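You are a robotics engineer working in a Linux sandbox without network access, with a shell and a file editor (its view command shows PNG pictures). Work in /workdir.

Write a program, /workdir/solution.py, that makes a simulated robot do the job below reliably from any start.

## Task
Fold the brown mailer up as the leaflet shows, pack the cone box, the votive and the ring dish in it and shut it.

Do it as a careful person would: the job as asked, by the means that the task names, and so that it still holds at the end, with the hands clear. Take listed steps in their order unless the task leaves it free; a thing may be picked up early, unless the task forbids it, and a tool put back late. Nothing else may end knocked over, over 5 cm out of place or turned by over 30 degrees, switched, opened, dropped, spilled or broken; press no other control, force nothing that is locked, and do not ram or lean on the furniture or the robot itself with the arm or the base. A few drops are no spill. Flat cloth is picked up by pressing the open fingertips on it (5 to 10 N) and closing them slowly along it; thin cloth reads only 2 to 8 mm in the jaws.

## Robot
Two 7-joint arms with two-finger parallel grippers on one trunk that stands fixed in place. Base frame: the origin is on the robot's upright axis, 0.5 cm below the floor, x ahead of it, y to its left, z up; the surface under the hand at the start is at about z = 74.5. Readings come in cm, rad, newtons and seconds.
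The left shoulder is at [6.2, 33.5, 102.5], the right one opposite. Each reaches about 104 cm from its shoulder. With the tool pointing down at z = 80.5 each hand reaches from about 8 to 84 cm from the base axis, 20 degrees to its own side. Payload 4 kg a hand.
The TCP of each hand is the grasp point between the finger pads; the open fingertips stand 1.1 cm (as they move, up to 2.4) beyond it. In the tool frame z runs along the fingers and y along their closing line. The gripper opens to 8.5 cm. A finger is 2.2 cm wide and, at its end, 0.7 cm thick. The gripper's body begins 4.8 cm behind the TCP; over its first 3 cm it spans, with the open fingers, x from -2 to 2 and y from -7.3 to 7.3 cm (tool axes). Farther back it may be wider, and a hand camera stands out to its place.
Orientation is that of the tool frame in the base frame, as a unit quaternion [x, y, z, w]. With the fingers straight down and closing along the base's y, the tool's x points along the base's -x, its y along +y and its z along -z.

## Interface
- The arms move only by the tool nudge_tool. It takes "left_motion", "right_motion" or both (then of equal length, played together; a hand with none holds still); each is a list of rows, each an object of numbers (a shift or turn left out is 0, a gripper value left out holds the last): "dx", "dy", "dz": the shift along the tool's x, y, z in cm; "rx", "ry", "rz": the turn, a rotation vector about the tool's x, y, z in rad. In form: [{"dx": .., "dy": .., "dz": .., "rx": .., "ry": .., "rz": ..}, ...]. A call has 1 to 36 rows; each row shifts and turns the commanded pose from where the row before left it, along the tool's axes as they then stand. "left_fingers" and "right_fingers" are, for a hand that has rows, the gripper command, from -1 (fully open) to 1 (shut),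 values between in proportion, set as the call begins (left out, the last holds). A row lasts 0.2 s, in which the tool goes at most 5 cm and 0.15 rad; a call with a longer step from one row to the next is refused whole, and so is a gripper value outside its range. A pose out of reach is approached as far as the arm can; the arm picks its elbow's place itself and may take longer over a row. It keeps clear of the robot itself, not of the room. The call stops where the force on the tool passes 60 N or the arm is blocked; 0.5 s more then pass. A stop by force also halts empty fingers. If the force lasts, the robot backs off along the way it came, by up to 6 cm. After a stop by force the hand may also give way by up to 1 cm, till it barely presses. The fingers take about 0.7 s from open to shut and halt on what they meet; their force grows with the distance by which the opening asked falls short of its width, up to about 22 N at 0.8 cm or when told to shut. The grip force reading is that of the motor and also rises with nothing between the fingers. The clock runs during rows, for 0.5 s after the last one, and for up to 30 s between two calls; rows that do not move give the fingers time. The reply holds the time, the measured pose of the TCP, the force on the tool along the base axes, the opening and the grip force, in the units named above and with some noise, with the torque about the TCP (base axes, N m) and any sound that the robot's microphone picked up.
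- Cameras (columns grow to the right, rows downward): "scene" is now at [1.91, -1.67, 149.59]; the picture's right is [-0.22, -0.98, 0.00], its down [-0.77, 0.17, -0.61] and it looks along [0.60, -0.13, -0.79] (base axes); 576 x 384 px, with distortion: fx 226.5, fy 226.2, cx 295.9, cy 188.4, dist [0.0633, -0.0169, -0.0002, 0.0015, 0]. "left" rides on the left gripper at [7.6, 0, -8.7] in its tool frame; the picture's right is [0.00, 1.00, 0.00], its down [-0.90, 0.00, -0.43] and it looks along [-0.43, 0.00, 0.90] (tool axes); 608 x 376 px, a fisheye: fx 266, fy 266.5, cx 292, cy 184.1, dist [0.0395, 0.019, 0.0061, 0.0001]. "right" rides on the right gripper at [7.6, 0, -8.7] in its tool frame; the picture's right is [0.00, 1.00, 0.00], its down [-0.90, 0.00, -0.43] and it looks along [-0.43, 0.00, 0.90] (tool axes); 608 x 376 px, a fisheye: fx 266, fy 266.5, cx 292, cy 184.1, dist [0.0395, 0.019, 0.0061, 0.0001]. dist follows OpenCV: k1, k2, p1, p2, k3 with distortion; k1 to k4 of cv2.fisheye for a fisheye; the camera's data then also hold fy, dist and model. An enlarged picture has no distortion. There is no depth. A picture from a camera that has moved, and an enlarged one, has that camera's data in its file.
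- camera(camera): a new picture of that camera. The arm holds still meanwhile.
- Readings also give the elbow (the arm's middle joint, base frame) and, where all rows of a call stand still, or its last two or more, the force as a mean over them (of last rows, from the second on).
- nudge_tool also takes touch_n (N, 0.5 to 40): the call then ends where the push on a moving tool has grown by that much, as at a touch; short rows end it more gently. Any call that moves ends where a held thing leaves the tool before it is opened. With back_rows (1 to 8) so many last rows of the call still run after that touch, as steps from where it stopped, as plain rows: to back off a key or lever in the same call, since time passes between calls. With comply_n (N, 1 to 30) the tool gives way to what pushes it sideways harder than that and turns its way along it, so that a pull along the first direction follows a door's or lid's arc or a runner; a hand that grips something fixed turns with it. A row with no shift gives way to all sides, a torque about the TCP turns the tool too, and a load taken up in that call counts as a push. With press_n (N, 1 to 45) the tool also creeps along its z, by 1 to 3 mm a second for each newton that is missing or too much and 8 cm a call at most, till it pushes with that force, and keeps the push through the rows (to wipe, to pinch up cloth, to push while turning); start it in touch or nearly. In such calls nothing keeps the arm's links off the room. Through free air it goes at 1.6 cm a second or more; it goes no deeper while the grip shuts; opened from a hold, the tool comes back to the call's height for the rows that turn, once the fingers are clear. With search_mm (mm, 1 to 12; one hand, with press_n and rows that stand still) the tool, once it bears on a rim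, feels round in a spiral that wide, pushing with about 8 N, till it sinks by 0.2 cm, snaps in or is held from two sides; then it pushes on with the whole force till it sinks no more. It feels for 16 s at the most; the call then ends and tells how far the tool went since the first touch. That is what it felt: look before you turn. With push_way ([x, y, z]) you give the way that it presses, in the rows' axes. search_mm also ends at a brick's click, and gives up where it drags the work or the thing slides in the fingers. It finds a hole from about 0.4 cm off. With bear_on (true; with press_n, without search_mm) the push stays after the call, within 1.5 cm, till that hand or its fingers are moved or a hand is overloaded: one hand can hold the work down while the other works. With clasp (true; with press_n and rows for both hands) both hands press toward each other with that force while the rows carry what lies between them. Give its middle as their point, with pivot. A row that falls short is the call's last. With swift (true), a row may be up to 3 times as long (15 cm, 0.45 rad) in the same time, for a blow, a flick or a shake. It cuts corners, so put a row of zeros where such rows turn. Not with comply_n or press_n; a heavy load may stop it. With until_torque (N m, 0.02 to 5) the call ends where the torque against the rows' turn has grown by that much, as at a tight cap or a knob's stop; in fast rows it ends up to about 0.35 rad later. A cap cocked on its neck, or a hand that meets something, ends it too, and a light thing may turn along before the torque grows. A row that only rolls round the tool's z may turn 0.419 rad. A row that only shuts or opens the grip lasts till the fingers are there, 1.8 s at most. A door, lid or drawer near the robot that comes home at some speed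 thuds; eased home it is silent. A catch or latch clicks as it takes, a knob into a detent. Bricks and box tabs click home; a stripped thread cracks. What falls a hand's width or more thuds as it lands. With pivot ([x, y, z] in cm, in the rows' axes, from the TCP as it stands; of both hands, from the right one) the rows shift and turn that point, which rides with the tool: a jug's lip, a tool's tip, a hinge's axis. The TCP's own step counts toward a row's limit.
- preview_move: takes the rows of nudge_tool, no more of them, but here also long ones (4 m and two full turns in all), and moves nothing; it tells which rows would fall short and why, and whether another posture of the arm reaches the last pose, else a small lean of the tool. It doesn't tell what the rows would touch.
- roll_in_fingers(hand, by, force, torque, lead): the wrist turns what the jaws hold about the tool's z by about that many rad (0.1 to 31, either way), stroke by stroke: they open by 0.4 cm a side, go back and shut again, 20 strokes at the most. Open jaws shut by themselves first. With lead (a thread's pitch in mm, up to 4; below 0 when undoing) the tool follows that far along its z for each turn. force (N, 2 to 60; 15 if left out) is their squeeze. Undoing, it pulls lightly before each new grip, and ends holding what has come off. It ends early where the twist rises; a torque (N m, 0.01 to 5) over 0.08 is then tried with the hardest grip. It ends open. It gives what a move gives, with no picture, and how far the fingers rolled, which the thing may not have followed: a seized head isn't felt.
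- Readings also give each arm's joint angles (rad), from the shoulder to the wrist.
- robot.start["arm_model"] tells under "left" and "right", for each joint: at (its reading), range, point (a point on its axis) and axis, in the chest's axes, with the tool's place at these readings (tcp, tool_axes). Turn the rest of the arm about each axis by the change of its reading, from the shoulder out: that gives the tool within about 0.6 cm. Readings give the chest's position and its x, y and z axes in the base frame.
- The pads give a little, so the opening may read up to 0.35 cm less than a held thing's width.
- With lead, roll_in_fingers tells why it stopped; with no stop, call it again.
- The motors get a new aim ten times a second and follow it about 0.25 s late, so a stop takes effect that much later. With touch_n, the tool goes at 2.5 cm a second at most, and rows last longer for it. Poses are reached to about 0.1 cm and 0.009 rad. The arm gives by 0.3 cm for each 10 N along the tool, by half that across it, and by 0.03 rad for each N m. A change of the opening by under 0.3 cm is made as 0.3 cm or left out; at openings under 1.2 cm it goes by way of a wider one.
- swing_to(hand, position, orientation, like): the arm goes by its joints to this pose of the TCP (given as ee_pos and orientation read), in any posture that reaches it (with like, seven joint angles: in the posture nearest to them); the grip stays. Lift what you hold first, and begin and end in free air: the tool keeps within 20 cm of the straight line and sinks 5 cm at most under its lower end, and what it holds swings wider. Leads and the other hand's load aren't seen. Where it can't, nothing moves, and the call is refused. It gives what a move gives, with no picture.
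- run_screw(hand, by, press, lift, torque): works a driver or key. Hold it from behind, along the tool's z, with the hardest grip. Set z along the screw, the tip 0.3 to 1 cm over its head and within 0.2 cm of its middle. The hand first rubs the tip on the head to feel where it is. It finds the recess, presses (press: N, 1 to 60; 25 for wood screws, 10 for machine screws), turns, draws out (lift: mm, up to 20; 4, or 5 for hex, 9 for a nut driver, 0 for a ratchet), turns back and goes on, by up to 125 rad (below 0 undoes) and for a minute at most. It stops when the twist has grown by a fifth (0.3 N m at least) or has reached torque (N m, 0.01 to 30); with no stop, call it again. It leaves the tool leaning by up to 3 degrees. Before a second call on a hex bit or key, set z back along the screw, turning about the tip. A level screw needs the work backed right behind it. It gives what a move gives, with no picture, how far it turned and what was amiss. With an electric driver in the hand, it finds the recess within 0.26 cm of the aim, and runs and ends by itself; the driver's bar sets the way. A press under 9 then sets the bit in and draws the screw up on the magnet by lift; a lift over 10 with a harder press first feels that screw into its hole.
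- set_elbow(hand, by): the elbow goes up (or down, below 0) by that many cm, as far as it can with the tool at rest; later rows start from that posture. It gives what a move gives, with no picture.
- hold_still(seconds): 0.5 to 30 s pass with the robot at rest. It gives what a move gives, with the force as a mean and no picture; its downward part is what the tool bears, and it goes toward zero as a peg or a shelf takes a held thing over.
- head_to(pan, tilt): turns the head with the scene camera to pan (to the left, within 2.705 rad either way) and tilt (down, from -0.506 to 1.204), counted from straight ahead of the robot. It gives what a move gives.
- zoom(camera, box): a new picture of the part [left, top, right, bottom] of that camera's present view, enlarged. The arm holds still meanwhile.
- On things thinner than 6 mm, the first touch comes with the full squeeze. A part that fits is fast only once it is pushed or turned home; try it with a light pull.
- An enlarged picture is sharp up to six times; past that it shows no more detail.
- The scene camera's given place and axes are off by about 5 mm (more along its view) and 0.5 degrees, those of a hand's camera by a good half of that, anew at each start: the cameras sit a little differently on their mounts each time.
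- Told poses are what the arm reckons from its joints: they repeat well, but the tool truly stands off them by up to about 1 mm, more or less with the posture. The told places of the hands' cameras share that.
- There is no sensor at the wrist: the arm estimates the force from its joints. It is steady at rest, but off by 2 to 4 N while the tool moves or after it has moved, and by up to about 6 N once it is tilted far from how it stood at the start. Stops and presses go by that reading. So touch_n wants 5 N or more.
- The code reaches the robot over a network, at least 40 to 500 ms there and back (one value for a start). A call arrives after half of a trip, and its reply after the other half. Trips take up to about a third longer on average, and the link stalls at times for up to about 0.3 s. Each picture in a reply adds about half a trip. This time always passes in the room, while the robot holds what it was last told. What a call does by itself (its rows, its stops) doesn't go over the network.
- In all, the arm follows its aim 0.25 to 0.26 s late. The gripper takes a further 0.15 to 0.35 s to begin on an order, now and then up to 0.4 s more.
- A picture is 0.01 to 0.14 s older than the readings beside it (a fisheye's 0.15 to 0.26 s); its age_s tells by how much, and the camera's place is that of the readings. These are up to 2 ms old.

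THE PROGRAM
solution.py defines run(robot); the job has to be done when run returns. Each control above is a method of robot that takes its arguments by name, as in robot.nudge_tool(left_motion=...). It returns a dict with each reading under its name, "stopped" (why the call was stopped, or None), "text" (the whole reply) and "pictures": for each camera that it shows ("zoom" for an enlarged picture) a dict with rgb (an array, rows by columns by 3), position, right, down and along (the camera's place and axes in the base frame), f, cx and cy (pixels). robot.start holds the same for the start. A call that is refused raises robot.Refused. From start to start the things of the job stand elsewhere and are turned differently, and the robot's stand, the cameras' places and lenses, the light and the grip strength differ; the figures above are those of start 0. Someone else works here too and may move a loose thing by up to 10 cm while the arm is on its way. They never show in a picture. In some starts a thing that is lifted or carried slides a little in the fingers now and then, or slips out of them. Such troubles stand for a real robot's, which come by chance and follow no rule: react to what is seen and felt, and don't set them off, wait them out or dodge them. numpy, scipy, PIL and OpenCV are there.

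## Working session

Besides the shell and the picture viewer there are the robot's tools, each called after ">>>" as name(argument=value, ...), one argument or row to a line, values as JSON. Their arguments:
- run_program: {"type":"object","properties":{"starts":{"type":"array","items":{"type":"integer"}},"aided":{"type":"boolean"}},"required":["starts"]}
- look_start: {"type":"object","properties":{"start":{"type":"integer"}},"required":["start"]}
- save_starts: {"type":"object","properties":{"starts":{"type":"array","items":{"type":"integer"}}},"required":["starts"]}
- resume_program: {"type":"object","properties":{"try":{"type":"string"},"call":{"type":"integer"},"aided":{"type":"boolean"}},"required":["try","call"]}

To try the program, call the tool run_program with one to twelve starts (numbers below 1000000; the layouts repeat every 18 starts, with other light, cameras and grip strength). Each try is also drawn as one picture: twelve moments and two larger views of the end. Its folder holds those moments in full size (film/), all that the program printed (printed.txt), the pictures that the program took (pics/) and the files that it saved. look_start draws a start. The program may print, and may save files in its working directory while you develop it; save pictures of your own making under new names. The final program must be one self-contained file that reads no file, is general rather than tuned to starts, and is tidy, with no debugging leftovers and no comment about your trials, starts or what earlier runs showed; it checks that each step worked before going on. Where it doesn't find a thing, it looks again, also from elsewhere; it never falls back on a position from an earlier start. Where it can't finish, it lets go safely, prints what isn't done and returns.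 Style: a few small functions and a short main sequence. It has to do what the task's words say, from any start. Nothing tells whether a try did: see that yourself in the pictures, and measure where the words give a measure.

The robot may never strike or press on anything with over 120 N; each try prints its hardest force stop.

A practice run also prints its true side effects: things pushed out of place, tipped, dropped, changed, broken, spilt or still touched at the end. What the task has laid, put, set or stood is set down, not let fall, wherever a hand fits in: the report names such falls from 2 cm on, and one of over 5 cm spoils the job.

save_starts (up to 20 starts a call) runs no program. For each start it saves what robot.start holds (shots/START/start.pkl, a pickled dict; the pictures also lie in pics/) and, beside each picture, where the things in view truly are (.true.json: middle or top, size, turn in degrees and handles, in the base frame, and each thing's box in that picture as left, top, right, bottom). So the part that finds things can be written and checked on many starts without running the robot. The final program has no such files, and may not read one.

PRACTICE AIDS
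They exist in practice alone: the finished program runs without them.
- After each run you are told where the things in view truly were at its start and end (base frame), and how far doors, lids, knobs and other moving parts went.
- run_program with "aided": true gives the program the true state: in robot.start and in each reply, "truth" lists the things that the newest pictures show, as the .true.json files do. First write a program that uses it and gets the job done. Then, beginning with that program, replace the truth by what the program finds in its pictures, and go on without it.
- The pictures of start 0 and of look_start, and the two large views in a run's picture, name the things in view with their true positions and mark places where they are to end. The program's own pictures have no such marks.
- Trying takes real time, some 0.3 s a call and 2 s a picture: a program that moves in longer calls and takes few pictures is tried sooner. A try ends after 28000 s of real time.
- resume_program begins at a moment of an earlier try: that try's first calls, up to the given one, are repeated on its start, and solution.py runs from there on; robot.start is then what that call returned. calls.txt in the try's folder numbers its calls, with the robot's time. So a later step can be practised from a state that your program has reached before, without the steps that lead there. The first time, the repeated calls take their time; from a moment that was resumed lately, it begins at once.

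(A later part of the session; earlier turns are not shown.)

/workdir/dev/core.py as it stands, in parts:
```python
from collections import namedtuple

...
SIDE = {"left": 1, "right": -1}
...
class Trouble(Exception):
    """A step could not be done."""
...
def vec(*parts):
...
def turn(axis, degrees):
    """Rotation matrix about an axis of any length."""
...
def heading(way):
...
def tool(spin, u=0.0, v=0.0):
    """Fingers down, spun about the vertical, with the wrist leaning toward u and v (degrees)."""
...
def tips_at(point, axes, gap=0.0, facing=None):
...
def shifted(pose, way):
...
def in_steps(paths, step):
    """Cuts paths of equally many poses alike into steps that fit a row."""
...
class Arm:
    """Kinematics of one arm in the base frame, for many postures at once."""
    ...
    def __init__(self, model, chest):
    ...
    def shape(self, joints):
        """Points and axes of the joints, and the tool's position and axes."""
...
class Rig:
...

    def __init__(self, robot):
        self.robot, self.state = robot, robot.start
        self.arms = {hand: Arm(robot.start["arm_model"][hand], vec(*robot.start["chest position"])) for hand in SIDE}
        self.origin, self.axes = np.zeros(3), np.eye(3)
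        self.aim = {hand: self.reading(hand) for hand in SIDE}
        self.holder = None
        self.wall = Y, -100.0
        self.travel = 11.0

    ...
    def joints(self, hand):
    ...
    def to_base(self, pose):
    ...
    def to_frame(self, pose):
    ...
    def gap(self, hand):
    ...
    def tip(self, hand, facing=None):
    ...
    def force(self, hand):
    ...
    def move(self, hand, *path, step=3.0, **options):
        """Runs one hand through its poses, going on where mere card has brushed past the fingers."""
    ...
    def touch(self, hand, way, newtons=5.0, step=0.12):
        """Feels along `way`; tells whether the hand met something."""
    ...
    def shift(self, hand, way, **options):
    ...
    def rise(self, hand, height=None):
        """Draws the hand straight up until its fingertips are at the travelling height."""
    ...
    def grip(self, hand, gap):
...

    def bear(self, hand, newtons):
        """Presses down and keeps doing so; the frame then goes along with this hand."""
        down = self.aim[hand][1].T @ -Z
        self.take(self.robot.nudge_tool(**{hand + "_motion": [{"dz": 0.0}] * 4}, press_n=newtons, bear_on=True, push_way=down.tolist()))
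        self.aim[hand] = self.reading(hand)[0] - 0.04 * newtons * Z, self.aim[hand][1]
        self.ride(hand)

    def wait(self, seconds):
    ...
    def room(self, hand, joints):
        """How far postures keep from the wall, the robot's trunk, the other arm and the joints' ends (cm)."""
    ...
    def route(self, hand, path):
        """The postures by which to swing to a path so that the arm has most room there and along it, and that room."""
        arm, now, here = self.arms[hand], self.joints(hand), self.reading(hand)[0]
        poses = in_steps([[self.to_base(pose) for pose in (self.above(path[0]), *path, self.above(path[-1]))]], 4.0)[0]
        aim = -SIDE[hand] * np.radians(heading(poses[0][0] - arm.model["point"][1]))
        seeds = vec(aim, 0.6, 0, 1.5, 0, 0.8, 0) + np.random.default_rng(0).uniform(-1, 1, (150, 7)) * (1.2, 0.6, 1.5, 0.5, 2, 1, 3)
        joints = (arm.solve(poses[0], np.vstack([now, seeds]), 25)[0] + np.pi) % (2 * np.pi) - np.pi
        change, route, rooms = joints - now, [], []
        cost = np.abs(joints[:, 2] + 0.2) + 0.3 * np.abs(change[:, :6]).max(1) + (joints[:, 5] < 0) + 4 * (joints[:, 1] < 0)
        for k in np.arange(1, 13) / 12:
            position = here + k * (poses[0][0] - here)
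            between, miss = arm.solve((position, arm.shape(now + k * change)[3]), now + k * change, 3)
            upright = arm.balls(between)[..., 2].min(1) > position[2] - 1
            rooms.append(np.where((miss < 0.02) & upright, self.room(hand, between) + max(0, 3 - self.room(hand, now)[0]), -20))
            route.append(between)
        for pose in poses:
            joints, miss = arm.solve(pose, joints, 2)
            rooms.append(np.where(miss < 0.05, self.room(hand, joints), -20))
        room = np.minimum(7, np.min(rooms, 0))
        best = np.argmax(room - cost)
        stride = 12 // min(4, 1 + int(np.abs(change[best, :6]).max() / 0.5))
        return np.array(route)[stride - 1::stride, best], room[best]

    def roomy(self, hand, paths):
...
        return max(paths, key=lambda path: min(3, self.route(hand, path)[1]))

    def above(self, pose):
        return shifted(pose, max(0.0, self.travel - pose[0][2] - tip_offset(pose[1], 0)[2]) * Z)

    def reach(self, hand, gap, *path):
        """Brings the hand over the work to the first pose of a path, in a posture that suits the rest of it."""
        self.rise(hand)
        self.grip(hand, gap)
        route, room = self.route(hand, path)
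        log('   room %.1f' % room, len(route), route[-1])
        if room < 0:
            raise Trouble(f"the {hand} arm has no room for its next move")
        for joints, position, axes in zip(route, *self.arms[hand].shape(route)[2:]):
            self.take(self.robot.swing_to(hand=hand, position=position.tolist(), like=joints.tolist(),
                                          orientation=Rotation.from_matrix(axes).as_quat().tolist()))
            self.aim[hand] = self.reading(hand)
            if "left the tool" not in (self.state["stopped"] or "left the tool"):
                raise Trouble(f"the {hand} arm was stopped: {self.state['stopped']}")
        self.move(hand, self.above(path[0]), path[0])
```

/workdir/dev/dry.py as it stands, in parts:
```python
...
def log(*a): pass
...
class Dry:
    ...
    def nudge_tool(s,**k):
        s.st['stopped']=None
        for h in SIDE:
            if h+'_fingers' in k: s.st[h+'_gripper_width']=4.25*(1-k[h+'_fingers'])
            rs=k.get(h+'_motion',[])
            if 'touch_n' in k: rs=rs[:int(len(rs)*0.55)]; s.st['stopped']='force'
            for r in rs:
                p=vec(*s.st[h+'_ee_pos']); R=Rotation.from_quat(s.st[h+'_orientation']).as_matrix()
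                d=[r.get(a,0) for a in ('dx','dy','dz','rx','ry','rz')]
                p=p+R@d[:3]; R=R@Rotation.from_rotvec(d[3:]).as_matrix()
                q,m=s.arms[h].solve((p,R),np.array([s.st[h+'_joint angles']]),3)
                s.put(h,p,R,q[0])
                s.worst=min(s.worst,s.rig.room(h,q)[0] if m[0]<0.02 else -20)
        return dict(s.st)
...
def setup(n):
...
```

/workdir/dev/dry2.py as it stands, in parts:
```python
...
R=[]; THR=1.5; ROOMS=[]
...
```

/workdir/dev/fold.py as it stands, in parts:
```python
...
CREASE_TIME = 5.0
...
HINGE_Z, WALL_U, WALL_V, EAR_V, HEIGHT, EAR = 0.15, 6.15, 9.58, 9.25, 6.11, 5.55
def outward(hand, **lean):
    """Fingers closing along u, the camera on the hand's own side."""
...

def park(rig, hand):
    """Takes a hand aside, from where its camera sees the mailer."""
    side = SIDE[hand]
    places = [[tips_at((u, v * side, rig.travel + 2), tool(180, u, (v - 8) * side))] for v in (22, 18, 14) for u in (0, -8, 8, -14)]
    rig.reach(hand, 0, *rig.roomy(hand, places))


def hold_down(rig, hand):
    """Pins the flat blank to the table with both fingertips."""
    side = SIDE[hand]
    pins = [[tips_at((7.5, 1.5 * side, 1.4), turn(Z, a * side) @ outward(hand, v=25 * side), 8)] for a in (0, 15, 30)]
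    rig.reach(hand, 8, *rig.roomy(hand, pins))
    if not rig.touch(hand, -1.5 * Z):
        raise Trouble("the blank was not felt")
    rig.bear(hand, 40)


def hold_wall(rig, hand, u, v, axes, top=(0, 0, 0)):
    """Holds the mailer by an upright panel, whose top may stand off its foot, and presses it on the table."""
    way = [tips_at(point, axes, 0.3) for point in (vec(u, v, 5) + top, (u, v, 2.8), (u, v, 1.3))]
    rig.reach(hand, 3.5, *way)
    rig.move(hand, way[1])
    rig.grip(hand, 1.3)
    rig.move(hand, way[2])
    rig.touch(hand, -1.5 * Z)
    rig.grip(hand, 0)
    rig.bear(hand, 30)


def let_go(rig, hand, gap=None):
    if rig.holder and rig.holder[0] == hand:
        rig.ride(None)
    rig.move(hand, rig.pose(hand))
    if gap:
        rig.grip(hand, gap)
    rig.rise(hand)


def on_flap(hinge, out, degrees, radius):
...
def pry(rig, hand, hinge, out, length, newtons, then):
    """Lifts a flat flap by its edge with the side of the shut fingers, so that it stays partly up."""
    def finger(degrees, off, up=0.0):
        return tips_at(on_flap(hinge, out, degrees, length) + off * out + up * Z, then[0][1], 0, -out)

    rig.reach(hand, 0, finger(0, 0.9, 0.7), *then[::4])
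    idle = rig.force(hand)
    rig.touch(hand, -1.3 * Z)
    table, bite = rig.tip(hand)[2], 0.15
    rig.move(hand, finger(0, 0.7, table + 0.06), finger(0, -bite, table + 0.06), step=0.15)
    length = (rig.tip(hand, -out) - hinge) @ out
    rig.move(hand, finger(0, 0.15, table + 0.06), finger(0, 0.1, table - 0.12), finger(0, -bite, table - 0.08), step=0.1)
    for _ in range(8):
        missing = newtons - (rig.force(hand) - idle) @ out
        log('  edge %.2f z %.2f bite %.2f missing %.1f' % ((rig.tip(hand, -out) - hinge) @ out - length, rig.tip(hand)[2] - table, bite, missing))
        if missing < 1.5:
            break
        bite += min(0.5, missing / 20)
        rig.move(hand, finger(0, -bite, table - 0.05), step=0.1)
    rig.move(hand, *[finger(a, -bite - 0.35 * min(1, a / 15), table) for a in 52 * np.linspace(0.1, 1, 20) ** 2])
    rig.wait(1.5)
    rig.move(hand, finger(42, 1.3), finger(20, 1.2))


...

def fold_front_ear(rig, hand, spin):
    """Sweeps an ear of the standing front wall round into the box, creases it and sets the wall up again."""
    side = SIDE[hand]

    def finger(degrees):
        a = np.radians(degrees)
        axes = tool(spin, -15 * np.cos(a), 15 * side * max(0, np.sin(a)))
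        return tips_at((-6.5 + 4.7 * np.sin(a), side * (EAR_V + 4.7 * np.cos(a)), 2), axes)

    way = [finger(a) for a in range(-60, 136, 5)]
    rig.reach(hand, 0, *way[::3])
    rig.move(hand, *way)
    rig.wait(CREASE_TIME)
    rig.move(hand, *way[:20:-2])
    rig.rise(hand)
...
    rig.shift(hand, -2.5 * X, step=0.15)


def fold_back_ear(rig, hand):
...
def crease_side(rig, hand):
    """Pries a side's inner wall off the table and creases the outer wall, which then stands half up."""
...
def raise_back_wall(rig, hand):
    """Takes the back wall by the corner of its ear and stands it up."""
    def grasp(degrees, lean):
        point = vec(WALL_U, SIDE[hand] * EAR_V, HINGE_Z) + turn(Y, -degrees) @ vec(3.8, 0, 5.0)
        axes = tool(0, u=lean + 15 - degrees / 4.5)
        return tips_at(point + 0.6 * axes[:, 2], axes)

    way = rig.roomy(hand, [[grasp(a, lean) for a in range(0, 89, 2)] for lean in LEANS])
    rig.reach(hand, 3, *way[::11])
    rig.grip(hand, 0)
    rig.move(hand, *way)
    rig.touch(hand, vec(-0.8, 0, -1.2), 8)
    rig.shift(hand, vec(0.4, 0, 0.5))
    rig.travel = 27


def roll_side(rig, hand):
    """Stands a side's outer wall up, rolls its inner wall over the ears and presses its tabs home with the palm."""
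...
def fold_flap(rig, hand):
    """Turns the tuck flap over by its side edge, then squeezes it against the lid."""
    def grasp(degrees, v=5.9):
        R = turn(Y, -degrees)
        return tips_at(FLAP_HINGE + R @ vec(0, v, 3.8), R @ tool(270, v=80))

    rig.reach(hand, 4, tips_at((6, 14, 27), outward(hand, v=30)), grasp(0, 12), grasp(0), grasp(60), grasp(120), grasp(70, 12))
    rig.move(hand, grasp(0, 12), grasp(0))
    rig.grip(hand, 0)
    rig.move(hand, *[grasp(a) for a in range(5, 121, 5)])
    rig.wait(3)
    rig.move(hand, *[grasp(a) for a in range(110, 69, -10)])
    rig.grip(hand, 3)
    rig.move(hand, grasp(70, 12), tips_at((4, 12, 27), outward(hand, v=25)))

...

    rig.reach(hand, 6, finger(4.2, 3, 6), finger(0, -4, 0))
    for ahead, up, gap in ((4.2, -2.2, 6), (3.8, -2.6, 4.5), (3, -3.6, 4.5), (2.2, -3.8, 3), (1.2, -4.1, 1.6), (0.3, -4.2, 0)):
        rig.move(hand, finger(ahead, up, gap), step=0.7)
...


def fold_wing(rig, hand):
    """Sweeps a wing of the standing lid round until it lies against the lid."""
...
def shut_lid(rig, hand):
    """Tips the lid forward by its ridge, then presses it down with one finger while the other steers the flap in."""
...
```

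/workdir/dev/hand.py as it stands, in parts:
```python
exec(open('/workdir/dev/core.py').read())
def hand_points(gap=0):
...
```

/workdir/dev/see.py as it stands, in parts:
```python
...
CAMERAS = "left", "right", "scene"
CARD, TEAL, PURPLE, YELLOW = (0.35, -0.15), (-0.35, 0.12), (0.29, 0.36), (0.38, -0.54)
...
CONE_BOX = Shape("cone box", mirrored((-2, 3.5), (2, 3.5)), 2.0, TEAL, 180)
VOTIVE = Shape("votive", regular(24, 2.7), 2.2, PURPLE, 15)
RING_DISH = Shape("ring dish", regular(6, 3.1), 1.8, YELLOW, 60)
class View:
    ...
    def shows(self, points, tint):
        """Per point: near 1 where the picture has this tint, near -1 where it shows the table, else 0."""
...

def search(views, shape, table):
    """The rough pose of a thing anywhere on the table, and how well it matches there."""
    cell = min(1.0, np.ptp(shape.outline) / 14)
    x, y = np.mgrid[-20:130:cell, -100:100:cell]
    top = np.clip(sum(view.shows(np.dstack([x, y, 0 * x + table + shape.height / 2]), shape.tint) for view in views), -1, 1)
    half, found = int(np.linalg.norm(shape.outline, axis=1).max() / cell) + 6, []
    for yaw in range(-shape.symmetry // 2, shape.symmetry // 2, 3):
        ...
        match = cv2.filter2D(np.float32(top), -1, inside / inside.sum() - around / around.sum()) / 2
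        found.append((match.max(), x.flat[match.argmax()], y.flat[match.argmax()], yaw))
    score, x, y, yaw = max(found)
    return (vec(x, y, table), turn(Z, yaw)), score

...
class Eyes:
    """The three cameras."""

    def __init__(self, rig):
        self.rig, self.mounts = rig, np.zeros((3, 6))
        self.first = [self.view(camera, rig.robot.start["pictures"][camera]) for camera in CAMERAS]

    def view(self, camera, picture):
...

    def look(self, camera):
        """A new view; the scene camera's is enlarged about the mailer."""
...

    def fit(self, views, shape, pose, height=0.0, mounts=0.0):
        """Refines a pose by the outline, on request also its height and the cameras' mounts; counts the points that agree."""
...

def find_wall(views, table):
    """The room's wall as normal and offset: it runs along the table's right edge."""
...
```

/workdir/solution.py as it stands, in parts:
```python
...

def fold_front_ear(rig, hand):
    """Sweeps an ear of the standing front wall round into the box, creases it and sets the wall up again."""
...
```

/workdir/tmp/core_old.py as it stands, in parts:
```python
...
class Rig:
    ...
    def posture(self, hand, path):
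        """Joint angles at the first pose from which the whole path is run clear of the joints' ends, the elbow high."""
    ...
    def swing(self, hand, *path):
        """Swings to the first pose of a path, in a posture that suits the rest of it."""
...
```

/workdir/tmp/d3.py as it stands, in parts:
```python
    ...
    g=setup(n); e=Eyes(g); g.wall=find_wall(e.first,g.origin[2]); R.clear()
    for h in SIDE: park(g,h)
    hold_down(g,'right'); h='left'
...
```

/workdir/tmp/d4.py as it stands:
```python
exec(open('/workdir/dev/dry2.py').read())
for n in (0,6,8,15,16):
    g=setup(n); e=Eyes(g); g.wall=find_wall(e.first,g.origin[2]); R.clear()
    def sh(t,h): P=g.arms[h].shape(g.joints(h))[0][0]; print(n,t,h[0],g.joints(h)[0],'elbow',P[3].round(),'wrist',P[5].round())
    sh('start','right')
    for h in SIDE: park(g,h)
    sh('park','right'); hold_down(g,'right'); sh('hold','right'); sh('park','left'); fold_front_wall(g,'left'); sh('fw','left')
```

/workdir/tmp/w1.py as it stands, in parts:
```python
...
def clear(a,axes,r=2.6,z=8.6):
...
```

```bash
cd /workdir && python3 - <<'E'
p='/workdir/dev/core.py'; s=open(p).read()
s=s.replace("""        room = np.minimum(7, np.min(rooms, 0))
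        best = np.argmax(room - cost)
""","""        room = np.min(rooms, 0)
        best = np.argmin(cost + np.interp(room, [-20, 0, 0.2, 2, 7], [99, 20, 7, 2, 0]))
""")
open(p,'w').write(s)
E
sed -i 's/(0,6,8,15,16)/(3,6,8,15)/' tmp/d4.py; python3 tmp/d4.py | grep ' r '; python3 tmp/d3.py | grep ';'
```

```text
3 start r [ 0.64  0.53  1.18  1.52 -0.49  1.42 -2.57] elbow [ 24. -21. 138.] wrist [ 51. -37. 133.]
3 park r [-0.1   0.85 -0.22  1.09 -0.05  1.4   0.18] elbow [ 37. -37. 130.] wrist [ 67. -33. 120.]
3 hold r [ 0.12  0.93 -0.23  1.51 -0.38  0.74 -1.31] elbow [ 39. -30. 128.] wrist [ 58. -20. 105.]
6 start r [-2.29 -0.72 -1.19  1.8  -0.66  1.64 -1.99] elbow [ 24. -11. 134.] wrist [ 37. -40. 135.]
6 park r [-2.61 -0.79 -2.02  1.64 -0.72  1.38  0.79] elbow [ 31. -17. 132.] wrist [ 53. -36. 120.]
6 hold r [-2.53 -1.11 -2.    1.94 -1.4   1.45 -0.34] elbow [ 36. -10. 121.] wrist [ 48. -34. 104.]
8 start r [-2.33 -0.74 -1.32  1.99 -0.72  1.42 -1.92] elbow [ 25. -11. 133.] wrist [ 36. -40. 128.]
8 park r [-2.54 -0.46 -2.15  2.11 -0.64  1.04  0.5 ] elbow [ 21. -21. 140.] wrist [ 39. -36. 119.]
8 hold r [-2.34 -0.93 -2.23  2.29 -1.68  1.07 -0.48] elbow [ 29.  -7. 127.] wrist [ 36. -26. 103.]
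15 start r [-1.87 -0.59 -1.25  2.06 -0.58  1.33 -2.31] elbow [ 12. -10. 137.] wrist [ 33. -32. 129.]
15 park r [-2.8  -0.75 -2.4   1.45 -0.66  1.27  0.81] elbow [ 33. -22. 133.] wrist [ 58. -35. 120.]
15 hold r [-2.64 -1.13 -2.33  1.33 -1.19  1.35 -0.72] elbow [ 39. -13. 120.] wrist [ 63. -24. 104.]
1 [ 36. -20.] -38 back_ear.r 1.0 (other, (1, 13, 13.0));
2 [ 40. -21.] -7 back_ear.r 1.1 (other, (1.1, 13, 13.0));
6 [ 40. -19.] 2 front_wall.l -7.7 (other, (-7.7, 7, 3.0)); front_ear.l -4.3 (other, (-4.3, 7, 3.0)); back_ear.l 1.0 (other, (1, 13, 13.0)); crease_side.l -8.4 (other, (-8.4, 7, 3.0)); back_ear.r 1.2 (play, 1.4); hold_wall.l -1.0 (other, (-1, 7, 4.0));
8 [33. -9.] -16 front_wall.l 0.6 (bar, (0.6, 13.0)); back_ear.r 1.0 (other, (1, 13, 13.0));
15 [ 52. -12.] 16 front_wall.l -5.4 (Sother, (-5.4, 7, 3.0)); front_ear.l -1.8 (Sother, (-1.8, 7, 3.0)); back_ear.l 1.0 (other, (1, 13, 13.0)); raise_back_wall.r -20.0 (Splay, 1.1);
16 [ 38. -25.] 28 front_wall.l 0.3 (Sother, (0.3, 7, 1.0)); back_ear.r 0.7 (wall, (0.7, 3.0));
17 [ 44. -16.] -29 back_ear.r 1.1 (other, (1.1, 13, 13.0));
```

```bash
cd /workdir && python3 - <<'E'
p='/workdir/dev/core.py'; s=open(p).read()
a=s.index("        for joints, position, axes in zip(route"); b=s.index("        self.move(hand, self.above(path[0]), path[0])")
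body=s[a:b]
s=s[:a]+"        self.swing(hand, route)\n"+s[b:]
s=s.replace("    def reach(self, hand, gap",'''    def swing(self, hand, route):
'''+body+'''
    def unwind(self, hand):
        """Brings an arm whose shoulder is bent over backward into the usual posture."""
        now = self.joints(hand)[0]
        if now[1] < 0:
            self.swing(hand, np.linspace(now, [0.1, 0.1, 0, 1.7, 0, 1.35, now[6]], 4)[1:])

    def reach(self, hand, gap''')
s=s.replace(" + 4 * (joints[:, 1] < 0)","")
open(p,'w').write(s)
E
sed -i 's/    for h in SIDE: park(g,h)/    g.unwind("right"); park(g,"left"); park(g,"right")/' tmp/d3.py
cat > tmp/d4.py <<'E'
exec(open('/workdir/dev/dry2.py').read())
for n in range(18):
    g=setup(n); 
    for h in SIDE:
      now=g.joints(h)[0]
      if now[1]<0.15:
        e=Eyes(g); g.wall=find_wall(e.first,g.origin[2]); Q=np.linspace(now, [0.1, 0.1, 0, 1.7, 0, 1.35, now[6]], 7); print(n,h,now,g.room(h,Q),g.arms[h].shape(Q)[2][::2].round().tolist())
E
python3 tmp/d4.py; python3 tmp/d3.py | grep ';'
```

```text
6 right [-2.29 -0.72 -1.19  1.8  -0.66  1.64 -1.99] [3.54 4.49 2.19 6.86 6.21 7.58 9.86] [[37.0, -40.0, 104.0], [34.0, -35.0, 113.0], [35.0, -34.0, 113.0], [40.0, -29.0, 106.0]]
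8 right [-2.33 -0.74 -1.32  1.99 -0.72  1.42 -1.92] [ 1.96  5.08  1.77  7.54  6.7   7.3  10.12] [[36.0, -40.0, 97.0], [35.0, -34.0, 109.0], [35.0, -33.0, 112.0], [40.0, -29.0, 106.0]]
15 right [-1.87 -0.59 -1.25  2.06 -0.58  1.33 -2.31] [ 3.75  1.24  5.45 10.35  9.35  9.77 10.34] [[33.0, -32.0, 98.0], [33.0, -30.0, 107.0], [35.0, -31.0, 110.0], [40.0, -29.0, 106.0]]
1 [ 36. -20.] -38 back_ear.r 1.0 (other, (1, 13, 13.0));
2 [ 40. -21.] -7 back_ear.r 1.1 (other, (1.1, 13, 13.0));
6 [ 40. -19.] 2 back_ear.r 1.0 (play, 1.0);
8 [33. -9.] -16 front_wall.l 0.6 (bar, (0.6, 13.0)); back_ear.r 1.0 (other, (1, 13, 13.0));
16 [ 38. -25.] 28 front_wall.l 0.3 (Sother, (0.3, 7, 1.0)); back_ear.r 0.7 (wall, (0.7, 3.0));
17 [ 44. -16.] -29 back_ear.r 1.1 (other, (1.1, 13, 13.0));
```

```bash
cd /workdir && grep -h -E "raise_back_wall|hold_wall|fold_flap" runs/04[4-9]*/log.txt runs/057*/log.txt runs/060*/log.txt | cut -c1-150 | head -70; grep -h "crease W" runs/04*/log.txt | head -3; grep -h -E "shut_lid" runs/064*/log.txt | tail -8 | cut -c1-150;  cat runs/066*/log.txt | cut -c1-120 | head -22
```

```text
115 hold_wall G l[7.6,1.1,9.1]w3.51 F[1,1,-1]
116 hold_wall S l[-7.2,3.1,11.0]w3.51 F[-0,1,-0]
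117 hold_wall  l[-6.1,3.0,1.4]w3.51 F[-0,-0,-0]
118 hold_wall G l[-6.1,3.0,1.3]w1.59 F[-1,-0,-0] M=0.2,0.0,0.2y0t0
122 raise_back_wall G r[-0.4,-24.4,10.0]w3.00 F[-2,-0,1]
123 raise_back_wall S r[9.9,-9.3,10.6]w3.00 F[-0,-0,1] M=0.2,0.0,0.2y0t0
124 raise_back_wall  r[9.8,-9.3,4.6]w3.00 F[-1,-2,2] M=0.0,0.0,0.2y0t0
125 raise_back_wall G r[9.8,-9.3,4.6]w0.27 F[-1,-2,2] rbe=90
126 raise_back_wall  r[8.3,-9.4,5.8]w0.32 F[7,-6,1] bw=11 fw=92 low=1 l=-1 rbe=91 row=1 M=0.0,-0.2,0.5y-1t3
127 raise_back_wall  r[6.0,-9.5,6.1]w0.32 F[8,-3,-1] bw=32 fw=91 M=0.0,-0.2,0.2y-1t2
128 raise_back_wall  r[3.7,-9.4,5.3]w0.32 F[9,-5,1] bw=56 fw=90 rbe=90 M=0.0,-0.2,0.2y0t0
129 raise_back_wall  r[1.8,-9.4,4.0]w0.32 F[5,-5,7] bw=78 M=0.0,0.0,0.2y-1t0
130 raise_back_wall T r[0.9,-9.4,2.7]w0.32 F[3,-3,9] bw=91 M=0.0,0.0,0.2y0t0
131 raise_back_wall  r[0.9,-9.4,2.8]w0.32 F[1,-2,2] bw=90
135 hold_wall G l[-6.1,3.0,11.3]w3.48 F[-0,1,-2]
136 hold_wall S l[1.9,9.2,11.1]w3.48 F[0,2,-0]
137 hold_wall  l[4.3,8.5,6.2]w3.48 F[0,5,8] llw=-1 low=0 l=-6 rbe=91 row=0 M=0.0,-0.5,0.2y-1t0
    hold_wall(g,'left',1.9,EAR_V,tool(0))
  File "solution.py", line 344, in hold_wall
136 hold_wall G l[-6.2,3.0,11.3]w3.48 F[-0,1,-1]
137 hold_wall S l[2.2,9.2,11.0]w3.48 F[-0,0,-1] lbe=91
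138 hold_wall  l[2.2,9.2,1.5]w3.48 F[-0,2,-1] low=1
139 hold_wall G l[2.2,9.2,1.4]w1.59 F[0,2,-1]
224 hold_wall  r[3.0,-9.4,27.1]w3.05 F[-0,-2,-1]
225 hold_wall G r[2.9,-9.4,27.1]w3.56 F[-0,-1,0]
226 hold_wall S r[-6.1,-4.1,27.0]w3.56 F[0,-1,0]
227 hold_wall  r[-6.2,-4.0,5.1]w3.56 F[-2,-0,1]
228 hold_wall  r[-6.2,-4.0,2.9]w3.56 F[1,0,2]
229 hold_wall G r[-6.2,-4.0,2.8]w1.32 F[1,0,2]
230 hold_wall  r[-6.1,-4.0,1.3]w1.35 F[1,-2,2]
231 hold_wall T r[-6.1,-3.9,0.7]w1.32 F[0,1,3]
232 hold_wall G r[-6.1,-4.0,0.7]w0.27 F[0,1,2] fw=90
233 hold_wall P r[-6.1,-3.9,0.7]w0.32 F[-4,-1,29]
234 fold_flap  l[-2.1,16.0,27.0]w3.05 F[0,2,-1]
235 fold_flap G l[-2.0,16.0,27.1]w4.05 F[0,2,-1]
236 fold_flap S l[6.0,14.1,27.1]w4.05 F[0,0,-2]
237 fold_flap  l[6.1,14.1,27.1]w4.05 F[-1,0,-2]
238 fold_flap  l[6.5,6.1,22.0]w4.05 F[-1,-0,-2]
239 fold_flap G l[6.5,5.9,22.0]w0.32 F[-1,0,-2] l=0 tf=0
240 fold_flap  l[4.0,5.9,21.1]w0.32 F[-1,-0,2] bw=89 l=1 tf=39
241 fold_flap  l[2.7,5.9,18.9]w0.32 F[-2,0,3] tf=80
242 fold_flap  l[3.2,5.9,16.4]w0.27 F[-2,-0,3] tf=120 M=0.2,0.0,0.2y0t0
243 fold_flap W l[3.2,5.9,16.4]w0.27 F[-2,-0,2] r[-6.1,-3.9,0.6]w0.32 F[-3,-1,29]
244 fold_flap  l[3.0,5.9,19.5]w0.32 F[-1,-1,1] l=0 tf=71
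245 fold_flap G l[2.9,6.1,19.4]w3.00 F[-1,-0,-3] tf=68
246 fold_flap  l[2.9,12.1,19.4]w3.00 F[0,-2,-2]
247 fold_flap  l[2.9,12.1,27.0]w3.00 F[-1,1,-2]
248 fold_flap G l[2.8,12.5,27.0]w5.99 F[-1,0,-2]
249 fold_flap  l[5.3,3.0,21.3]w5.99 F[-0,-0,-2]
250 fold_flap  l[5.3,3.0,16.1]w6.05 F[-1,1,3] l=4 tf=124
251 fold_flap G l[5.3,3.0,16.1]w6.05 F[-1,1,3]
252 fold_flap  l[4.9,3.1,16.0]w6.05 F[1,-0,2] bw=90 l=5 tf=125
253 fold_flap G l[5.0,3.0,15.7]w4.56 F[-1,1,3] l=3 tf=132
254 fold_flap  l[5.7,3.0,14.7]w4.56 F[-1,-1,3] l=1 tf=145
255 fold_flap G l[5.7,3.0,14.7]w4.56 F[-2,-1,3]
256 fold_flap  l[5.7,3.1,14.7]w4.56 F[-1,-1,1] l=0
257 fold_flap G l[5.8,3.0,14.5]w3.00 F[-2,0,1] bw=89 l=-2 tf=151
258 fold_flap  l[6.1,3.0,14.3]w3.00 F[-3,-0,3] l=-3 tf=153
259 fold_flap G l[6.1,3.0,14.1]w1.73 F[-2,1,-0] l=-1 tf=164
260 fold_flap  l[6.2,3.0,14.1]w1.73 F[-3,2,1] l=-2
261 fold_flap G l[6.1,3.0,14.0]w0.92 F[-3,0,1] l=1 tf=172
262 fold_flap W l[6.1,3.0,14.0]w0.92 F[-3,-1,2] r[-6.1,-3.9,0.6]w0.32 F[-2,-0,29]
263 fold_flap G l[5.3,2.9,20.2]w5.99 F[-1,-1,-2] l=-1 tf=104
285 hold_wall  l[4.6,10.7,21.5]w0.00 F[-1,1,-1]
286 hold_wall G l[4.6,10.7,21.6]w3.48 F[-0,1,-1]
287 hold_wall S l[-0.8,7.3,21.6]w3.48 F[1,1,-0]
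288 hold_wall S l[-6.2,4.0,21.6]w3.48 F[0,0,-1]
289 hold_wall  l[-6.0,4.1,5.0]w3.48 F[-0,1,0]
290 hold_wall  l[-6.1,4.2,2.8]w3.48 F[0,-0,-0]
291 hold_wall G l[-6.1,4.1,2.7]w1.27 F[-1,1,-1]
21 crease W l[-3.8,6.5,3.6]w0.00 F[-5,3,2] r[7.7,-1.4,0.5]w8.64 F[-1,0,40] fw=137 lfe=-4
49 crease W l[8.7,6.4,2.1]w0.00 F[-0,2,1] r[7.7,-1.4,0.5]w8.64 F[-1,0,40] lbe=155
97 crease W l[7.7,1.5,0.6]w8.67 F[-8,10,39] r[8.8,-6.4,2.1]w0.00 F[-0,-1,1]
336 shut_lid  r[-2.4,0.0,8.1]w6.59 F[1,-1,9] l=66 tf=115
337 shut_lid G r[-2.4,0.0,8.5]w7.29 F[-0,-1,3] l=61 tf=105
338 shut_lid  r[-2.9,0.0,7.5]w7.32 F[0,-0,5] l=74 tf=103
339 shut_lid G r[-3.0,0.0,7.7]w7.97 F[1,-0,4] l=72
340 shut_lid  r[-3.2,0.0,7.2]w7.99 F[1,-1,5] l=78
341 shut_lid G r[-3.4,0.0,7.4]w8.56 F[1,-0,4] l=75
342 shut_lid  r[-3.4,0.0,6.6]w8.61 F[-0,1,6] l=85
343 shut_lid G r[-3.4,0.0,6.6]w8.61 F[-0,1,6]
350 trial W l[0.5,22.0,22.1]w3.00 F[-0,-1,-1] r[-2.8,-0.1,6.1]w8.61 F[-2,-1,5] bw=91 fw=89 liw=101 llw=95 lwt=78 l=92 rf
351 trial  r[-2.6,0.0,6.0]w8.64 F[2,-2,8]
352 trial W l[0.5,22.0,22.1]w3.00 F[-0,-1,-1] r[-2.6,0.0,6.0]w8.67 F[2,-2,8] fw=90
353 trial  r[-2.8,0.0,6.9]w8.53 F[-0,-1,1] l=82
354 trial W l[0.5,22.0,22.1]w3.00 F[-0,-1,-1] r[-2.8,0.0,6.9]w8.53 F[-0,-1,1]
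355 trial  r[-2.4,0.0,5.8]w8.64 F[1,0,15] l=92
356 trial W l[0.5,22.0,22.1]w3.00 F[-0,-1,-1] r[-2.4,0.0,5.8]w8.64 F[1,0,15]
357 trial  r[-2.8,-0.1,6.8]w8.48 F[-0,-0,1] l=89
358 trial W l[0.5,22.0,22.1]w3.00 F[-0,-1,-1] r[-2.8,-0.1,6.8]w8.48 F[-0,-0,1]
359 trial  r[-2.1,0.0,5.7]w8.61 F[2,-2,22] l=92
360 trial W l[0.4,22.0,22.1]w3.00 F[-0,-1,-1] r[-2.1,0.0,5.7]w8.61 F[2,-2,22]
361 trial  r[-2.9,-0.1,6.8]w8.48 F[0,-0,-1] l=91
362 trial W l[0.5,22.0,22.1]w3.00 F[-0,-1,-1] r[-2.9,0.0,6.8]w8.48 F[0,-0,-1]
363 trial  r[-2.1,0.0,5.7]w8.64 F[-1,-4,32] l=92
364 trial W l[0.4,22.0,22.1]w3.00 F[-0,-1,-1] r[-2.1,0.0,5.7]w8.64 F[-1,-4,32]
365 trial  r[-2.9,0.0,6.8]w8.48 F[-1,-2,-2] l=91
366 trial W l[0.5,22.0,22.1]w3.00 F[-0,-1,-1] r[-2.9,0.0,6.8]w8.48 F[-1,-2,-2]
367 trial  r[-2.1,0.0,5.7]w8.64 F[-1,-1,30] l=92
368 trial W l[0.4,22.0,22.1]w3.00 F[-0,-1,-1] r[-2.1,0.0,5.7]w8.64 F[-1,-1,30]
369 trial  r[-2.9,0.0,6.8]w8.48 F[-1,-1,-1] l=91
370 trial W l[0.5,22.0,22.1]w3.00 F[-0,-1,-1] r[-2.9,0.0,6.8]w8.48 F[-1,-1,-1]
371 trial  r[-2.8,-0.1,21.6]w8.48 F[2,-1,1]
```

```bash
cd /workdir && python3 - <<'E'
p='/workdir/dev/core.py'; s=open(p).read()
a=s.index("    def roomy("); b=s.index("    def above(")
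s=s[:a]+'''    def roomy(self, hand, paths, ample=1.0):
        """The first of several paths that leaves the arm ample room, else the best of them."""
        rooms = []
        while len(rooms) < len(paths) and max(rooms, default=0) < ample:
            rooms.append(self.route(hand, paths[len(rooms)])[1])
        return paths[np.argmax(rooms)]

'''+s[b:]
s=s.replace("        if room < 0:","        if room < -1:")
s=s.replace("    def bear(self",'''    def pinch(self, hand):
        self.grip(hand, 0)
        if self.gap(hand) < 0.12:
            raise Trouble(f"the {hand} hand missed the card")

    def bear(self''')
s=s.replace("self.origin, self.axes = np.zeros(3), np.eye(3)","self.origin, self.axes = vec(50, 0, 74.5), np.eye(3)")
open(p,'w').write(s)

p='/workdir/dev/see.py'; s=open(p).read()
a=s.index("    def look(self"); b=s.index("    def fit(self")
s=s[:a]+'''    def look(self, *cameras):
        return [self.view(camera, self.robot.camera(camera=camera)["pictures"][camera]) for camera in cameras or CAMERAS]

'''+s[b:]
s=s.replace("def __init__(self, rig):\n        self.rig, self.mounts = rig,","def __init__(self, robot):\n        self.robot, self.mounts = robot,").replace("rig.robot.start","robot.start")
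a=s.index("def find_wall")
s=s[:a]+'''def bare(views, points):
    """Per point: whether any view shows the bare table there."""
    return np.min([view.shows(points, CARD) for view in views], 0) < -0.9


def find_wall(views, table):
    """The room's wall as normal and offset: it runs along the table's right edge."""
    points = grid(0.5, table)
    green, found = points[ndimage.binary_opening(bare(views, points), iterations=6)], []
    for yaw in range(-45, 46):
        distance = green @ turn(Z, yaw)[:, 1]
        found.append((np.sum(np.exp((distance.min() - distance) / 1.5)), yaw, distance.min()))
    _, yaw, offset = max(found)
    return turn(Z, yaw)[:, 1], offset - 1
'''
s=s.replace('''    x, y = np.mgrid[-20:130:cell, -100:100:cell]
    top = np.clip(sum(view.shows(np.dstack([x, y, 0 * x + table + shape.height / 2]), shape.tint) for view in views), -1, 1)
''','''    points = grid(cell, table)
    top = np.clip(sum(view.shows(points + shape.height / 2 * Z, shape.tint) for view in views), -1, 1)
''')
s=s.replace('''        found.append((match.max(), x.flat[match.argmax()], y.flat[match.argmax()], yaw))
    score, x, y, yaw = max(found)
    return (vec(x, y, table), turn(Z, yaw)), score''','''        found.append((match.max(), match.argmax(), yaw))
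    score, index, yaw = max(found)
    return (points.reshape(-1, 3)[index], turn(Z, yaw)), score''')
s=s.replace("def search(",'''def grid(cell, z):
    """Points all over the area that the arms reach."""
    x, y = np.mgrid[5:115:cell, -80:80:cell]
    return np.dstack([x, y, 0 * x + z])


def search(''')
open(p,'w').write(s)

p='/workdir/dev/fold.py'; s=open(p).read()
a=s.index("def park("); b=s.index("def hold_down")
s=s[:a]+'''def park(rig, hand, ahead=0):
    """Takes a hand aside, from where its camera sees the mailer and that side of the table."""
    side = SIDE[hand]
    places = [[tips_at((ahead + u, v * side, rig.travel + 2), tool(180 - 90 * side, u, (v - 10) * side))]
              for v in (22, 17) for u in (0, -8, 8, -16)]
    rig.reach(hand, 0, *rig.roomy(hand, places, 3))


'''+s[b:]
s=s.replace("(7.5, 1.5 * side, 1.4)","(7.5, 1.8 * side, 1.4)")
s=s.replace("def fold_front_ear(rig, hand, spin):","def fold_front_ear(rig, hand):").replace("tool(spin, -15","tool(90 + 90 * side, -15")
s=s.replace("""    rig.rise(hand)
    rig.move(hand, *[tips_at((u, 6 * side, z), tool(spin), 0, X) for u, z in ((-9.5, 10), (-9.5, 5), (-6.3, 5))])
""","""    rig.reach(hand, 0, tips_at((-9.5, 6 * side, 5), tool(180), 0, X))
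    rig.shift(hand, 3.2 * X)
""").replace("""    rig.shift(hand, -2.5 * X, step=0.15)
""","""    rig.shift(hand, -2.5 * X, step=0.15)
    rig.rise(hand)
""")
s=s.replace("""    rig.grip(hand, 0)
    rig.bear(hand, 30)


def let_go""","""    rig.pinch(hand)
    rig.bear(hand, 30)


def let_go""")
s=s.replace("""*way[::11])
    rig.grip(hand, 0)""","""*way[::11])
    rig.pinch(hand)""").replace("""grasp(0))
    rig.grip(hand, 0)""","""grasp(0))
    rig.pinch(hand)""")
s=s.replace("table, bite = rig.tip(hand)[2], 0.15","table, bite = max(-0.15, rig.tip(hand)[2]), 0.15")
s=s.replace("(2.2, -3.8, 3), (1.2, -4.1, 1.6), (0.3, -4.2, 0)):","(2.2, -3.8, 3), (1.8, -4, 2.6)):")
s+='''    for _ in range(10):
        if rig.force(hand)[2] < 32:
            rig.shift(hand, -0.4 * Z, step=0.2)
    rig.wait(CREASE_TIME)
    let_go(rig, hand)
'''
open(p,'w').write(s)
E
cat > dev/pack.py <<'E'


# ---------------------------------------------------------------- packing

Good = namedtuple("Good", "shape slot rim lean width")
GOODS = (Good(CONE_BOX, (3.6, 0), 0, 32, 7.0), Good(RING_DISH, (-1.3, -4.5), 2.4, 17, 0.7), Good(VOTIVE, (-1.5, 4.5), -2.25, 17, 0.9))
Plan = namedtuple("Plan", "hand grasp gap way")
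MAILER_BLOCKS = ((-6.4, -9.8, 0), (7, 9.8, 6.5)), ((0.7, -9, 0), (7, 9, 18.3))
LANE, CARRY = 18.5, 7.8


def path_of(plan):
    """The hand's poses for the thing's way."""
    return [(point + turn(Z, yaw) @ plan.grasp[0], turn(Z, yaw) @ plan.grasp[1]) for point, yaw in plan.way]


def clears_mailer(path):
    balls = np.array([p + Arm.HAND[:, :3] @ R.T for p, R in in_steps([path], 2.0)[0]])
    return all((np.linalg.norm(balls - np.clip(balls, *block), axis=2) > Arm.HAND[:, 3]).all() for block in MAILER_BLOCKS)


def like_yaws(yaw, symmetry):
    """All the turns at which a thing looks the same, the smallest first."""
    return sorted((yaw + np.arange(0, 360, symmetry) + 180) % 360 - 180, key=abs)


def plans(good, point, yaw, spots):
    """Ways to carry a thing: into its slot, or else to a handier spot or turn on the table."""
    (u, v), side = good.slot, np.sign(point[1])
    hands, yaws = sorted(SIDE, key=lambda hand: -side * SIDE[hand]), like_yaws(yaw, good.shape.symmetry)
    grasp = tips_at((0.2, good.rim, 0.9), tool(0, u=-good.lean), good.width)
    for hand, a in product(hands, [a for a in yaws if abs(a) < 75]):
        way = [(point, a), (point + CARRY * Z, a), (vec(point[0], side * max(abs(point[1]), LANE), CARRY), a)]
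        way += [(vec(*p), 0) for p in ((-2.4, side * LANE, CARRY), (-2.4, v, CARRY), (u - 1, v, 1.2), (u, v, 0.6))]
        plan = Plan(hand, grasp, good.width + 1.5, way)
        if clears_mailer(path_of(plan)[:4]):
            yield plan
    for hand, spot, lean, spin in product(hands, [*spots, point], (10, 30, 50), like_yaws(yaw, max(30, good.shape.symmetry / 2))):
        grasp = tips_at((0, 0, 1.1), turn(Z, spin - yaws[0]) @ tool(180, u=-lean), 5.5)
        plan = Plan(hand, grasp, 8.5, [(point, yaws[0]), (point + 3 * Z, yaws[0]), (spot + 3 * Z, 0), (spot + 0.6 * Z, 0)])
        if abs(spin) < 100 and clears_mailer(path_of(plan)):
            yield plan


def pick(rig, eyes, shape, plan):
    """Goes over a thing, looks at it closely and takes it; tells whether it is in the hand."""
    hand, path = plan.hand, path_of(plan)
    rig.reach(hand, plan.gap, shifted(path[0], 7 * Z), *path)
    point, yaw = plan.way[0]
    pose, count = eyes.fit(eyes.look(hand), shape, rig.to_base((point, turn(Z, yaw))))
    seen, axes = rig.to_frame(pose)
    log('  close look', seen, heading(axes[:, 0]), count, 'planned', point, yaw)
    if count < 15 or np.linalg.norm(seen - point) > 1.5:
        return False
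    grasp, = path_of(plan._replace(way=[(seen, heading(axes[:, 0]) if shape.symmetry > 30 else yaw)]))
    rig.move(hand, shifted(grasp, 2.4 * Z))
    if rig.touch(hand, -2.4 * Z, step=0.3) and rig.tip(hand)[2] > 1.5:
        return False
    rig.grip(hand, 0)
    return rig.gap(hand) > 0.15


def put(rig, plan):
    """Carries the held thing along its way and sets it down; gives up if it slips out."""
    hand, path = plan.hand, path_of(plan)
    for pose in path[1:]:
        rig.move(hand, pose, step=1.5)
        if rig.gap(hand) < 0.15:
            return
    rig.touch(hand, -1.0 * Z)
    rig.grip(hand, min(8.5, rig.gap(hand) + 1.2))
    rig.shift(hand, -3 * path[-1][1][:, 2], step=1)
    rig.move(hand, path[-3] if len(path) > 4 else path[-2])
E
cat > tmp/d5.py <<'E'
exec(open('/workdir/dev/dry2.py').read()); from itertools import product
THR=-99
def post(g):
    park(g,'right'); ROOMS.clear()
    hold_wall(g,'left',2.2,EAR_V,tool(0,u=-12))
    fold_front_ear(g,'right'); crease_side(g,'right'); roll_side(g,'right'); let_go(g,'left',3); roll_side(g,'left'); let_go(g,'right',3); let_go(g,'left',3); park(g,'left')
    hold_wall(g,'right',-WALL_U,-4,outward('right',v=-22)); fold_flap(g,'left'); fold_wing(g,'left'); let_go(g,'right',3); park(g,'right')
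    hold_wall(g,'left',-WALL_U,4,outward('left',v=22)); fold_wing(g,'right'); let_go(g,'left',3); park(g,'left')
    for good,v in zip(GOODS,(-19,-19,19)):
        p=next(plans(good,vec(10,v,0),0,[])); g.reach(p.hand,2,*path_of(p)); park(g,p.hand)
    shut_lid(g,'right')
yaw=int(sys.argv[1]); print('yaw',yaw)
for x in (58,54,50,46,42):
    s=f'x{x}'
    for y in (8,2,-4,-10,-16):
        g=setup(3); g.origin[:2]=x,y; g.axes=turn(Z,yaw); g.wall=(Y,-51); g.travel=27
        post(g); r,n=min(ROOMS); s+=f' | {r:5.1f} {n[:9]+n[-2:]:11s} {sum(r<0 for r,_ in ROOMS)}'
    print(s,flush=True)
E
sed -i 's/^from collections import namedtuple/from collections import namedtuple\nfrom itertools import product/' dev/core.py
export OMP_NUM_THREADS=1; (python3 tmp/d5.py 0 > tmp/o0; python3 tmp/d5.py -30 > tmp/o3) & python3 tmp/d5.py -15 > tmp/o1;  python3 tmp/d5.py 15 > tmp/o2; wait; echo "y= 8 2 -4 -10 -16"; cat tmp/o3 tmp/o1 tmp/o0 tmp/o2
```

```text
y= 8 2 -4 -10 -16
yaw -30
yaw -15
yaw 0
yaw 15Traceback (most recent call last):
  File "/workdir/tmp/d5.py", line 17, in <module>
    post(g); r,n=min(ROOMS); s+=f' | {r:5.1f} {n[:9]+n[-2:]:11s} {sum(r<0 for r,_ in ROOMS)}'
    ~~~~^^^
  File "/workdir/tmp/d5.py", line 5, in post
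    hold_wall(g,'left',2.2,EAR_V,tool(0,u=-12))
    ~~~~~~~~~^^^^^^^^^^^^^^^^^^^^^^^^^^^^^^^^^^
  File "src", line 472, in hold_wall
  File "src", line 202, in pinch
Trouble: the left hand missed the card
Traceback (most recent call last):
  File "/workdir/tmp/d5.py", line 17, in <module>
    post(g); r,n=min(ROOMS); s+=f' | {r:5.1f} {n[:9]+n[-2:]:11s} {sum(r<0 for r,_ in ROOMS)}'
    ~~~~^^^
  File "/workdir/tmp/d5.py", line 5, in post
    hold_wall(g,'left',2.2,EAR_V,tool(0,u=-12))
    ~~~~~~~~~^^^^^^^^^^^^^^^^^^^^^^^^^^^^^^^^^^
  File "src", line 472, in hold_wall
  File "src", line 202, in pinch
Trouble: the left hand missed the card
Traceback (most recent call last):
  File "/workdir/tmp/d5.py", line 17, in <module>
    post(g); r,n=min(ROOMS); s+=f' | {r:5.1f} {n[:9]+n[-2:]:11s} {sum(r<0 for r,_ in ROOMS)}'
    ~~~~^^^
  File "/workdir/tmp/d5.py", line 5, in post
    hold_wall(g,'left',2.2,EAR_V,tool(0,u=-12))
    ~~~~~~~~~^^^^^^^^^^^^^^^^^^^^^^^^^^^^^^^^^^
  File "src", line 472, in hold_wall
  File "src", line 202, in pinch
Trouble: the left hand missed the card
Traceback (most recent call last):
  File "/workdir/tmp/d5.py", line 17, in <module>
    post(g); r,n=min(ROOMS); s+=f' | {r:5.1f} {n[:9]+n[-2:]:11s} {sum(r<0 for r,_ in ROOMS)}'
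    ~~~~^^^
  File "/workdir/tmp/d5.py", line 5, in post
    hold_wall(g,'left',2.2,EAR_V,tool(0,u=-12))
    ~~~~~~~~~^^^^^^^^^^^^^^^^^^^^^^^^^^^^^^^^^^
  File "src", line 472, in hold_wall
  File "src", line 202, in pinch
Trouble: the left hand missed the card
```

```bash
cd /workdir && sed -i "s/=4.25\*(1-k\[h+'_fingers'\])/=max(0.2,4.25*(1-k[h+'_fingers']))/" dev/dry.py; sed -i 's/Eyes(g)/Eyes(g.robot)/' tmp/*.py
export OMP_NUM_THREADS=1; time ((python3 tmp/d5.py 0 > tmp/o0; python3 tmp/d5.py -30 > tmp/o3) 2>&1 | tail -3 & (python3 tmp/d5.py -15 > tmp/o1;  python3 tmp/d5.py 15 > tmp/o2) 2>&1 | tail -3; wait); echo "y= 8 2 -4 -10 -16"; cat tmp/o3 tmp/o1 tmp/o0 tmp/o2
```

```text
y= 8 2 -4 -10 -16
yaw -30
x58 | -39.5 wing.l.l    4 | -39.0 wing.l.l    4 | -33.9 hold_wall.l 4 | -20.0 flap.l.l    4 | -33.3 post.l.l    5
x54 | -43.5 wing.l.l    2 | -42.9 wing.l.l    2 | -38.0 hold_wall.l 3 | -39.5 wing.l.l    4 | -36.8 wing.l.l    4
x50 | -47.2 wing.l.l    2 | -46.6 wing.l.l    1 | -45.2 wing.l.l    1 | -20.0 wing.l.l    1 | -28.2 flap.l.l    7
x46 |   0.3 front_ear.r 0 |   1.0 wing.l.l    0 | -48.6 wing.l.l    1 | -20.0 wing.l.l    3 | -20.0 wing.l.l    4
x42 |   2.0 front_ear.r 0 |   2.0 front_ear.r 0 |   0.8 wing.r.r    0 | -49.6 wing.l.l    5 | -20.0 wing.l.l    7
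yaw -15
x58 | -45.2 wing.l.l    1 | -20.0 wing.l.l    1 | -43.1 wing.l.l    1 | -41.2 wing.l.l    3 | -32.7 hold_wall.l 4
x54 | -48.8 wing.l.l    1 | -48.1 wing.l.l    1 | -20.0 wing.l.l    1 | -20.0 wing.l.l    1 | -20.0 hold_wall.l 3
x50 |   2.2 front_ear.r 0 |   2.2 front_ear.r 0 |  -1.1 wing.l.l    1 | -47.8 wing.l.l    1 | -20.0 wing.l.l    3
x46 |   2.2 front_ear.r 0 |   2.2 front_ear.r 0 |   0.8 post.r.r    0 | -20.0 wing.r.r    3 | -47.9 wing.l.l    6
x42 |   1.7 roll_side.l 0 |   2.1 post.r.r    0 |  -1.2 post.r.r    1 | -20.0 wing.r.r    5 |  -7.9 roll_side.l 5
yaw 0
x58 | -20.0 hold_wall.l 4 | -49.0 wing.l.l    2 | -49.4 wing.r.r    3 | -45.0 wing.l.l    2 | -20.0 wing.l.l    2
x54 | -53.4 post.r.r    3 |   2.2 front_ear.r 0 |   2.2 front_ear.r 0 | -48.1 wing.l.l    2 | -45.0 wing.l.l    2
x50 |   2.2 front_ear.r 0 |   2.2 front_ear.r 0 |   2.2 front_ear.r 0 |  -2.9 roll_side.l 1 |  -5.7 roll_side.l 5
x46 |   2.2 front_ear.r 0 |   2.2 post.r.r    0 |   0.8 post.r.r    0 |  -5.6 roll_side.l 3 |  -7.3 roll_side.l 3
x42 |   1.5 roll_side.l 0 |   1.0 post.r.r    0 | -20.0 wing.r.r    4 |  -5.9 roll_side.l 4 |  -7.3 roll_side.l 4
yaw 15
x58 | -20.0 shut_lid..r 2 | -43.7 wing.r.r    1 | -44.8 wing.r.r    1 | -20.0 wing.r.r    2 | -20.0 wing.r.r    3
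x54 | -45.4 wing.r.r    1 | -20.0 wing.r.r    1 | -55.6 post.r.r    2 | -56.5 post.r.r    3 |  -3.0 wing.r.r    1
x50 | -48.6 wing.r.r    1 |   0.3 wing.r.r    0 |   2.2 front_ear.r 0 |   2.0 front_ear.r 0 |   2.1 front_ear.r 0
x46 |   2.2 front_ear.r 0 |   0.1 roll_side.l 0 |   2.0 flap.l.l    0 |  -9.1 roll_side.l 1 |   0.9 post.r.r    0
x42 |  -0.3 wing.l.l    1 |  -1.7 roll_side.l 1 |  -5.4 roll_side.l 3 |  -8.3 roll_side.l 4 |  -2.3 post.r.r    3
real	4m18.927s
user	8m25.671s
sys	0m4.331s
```

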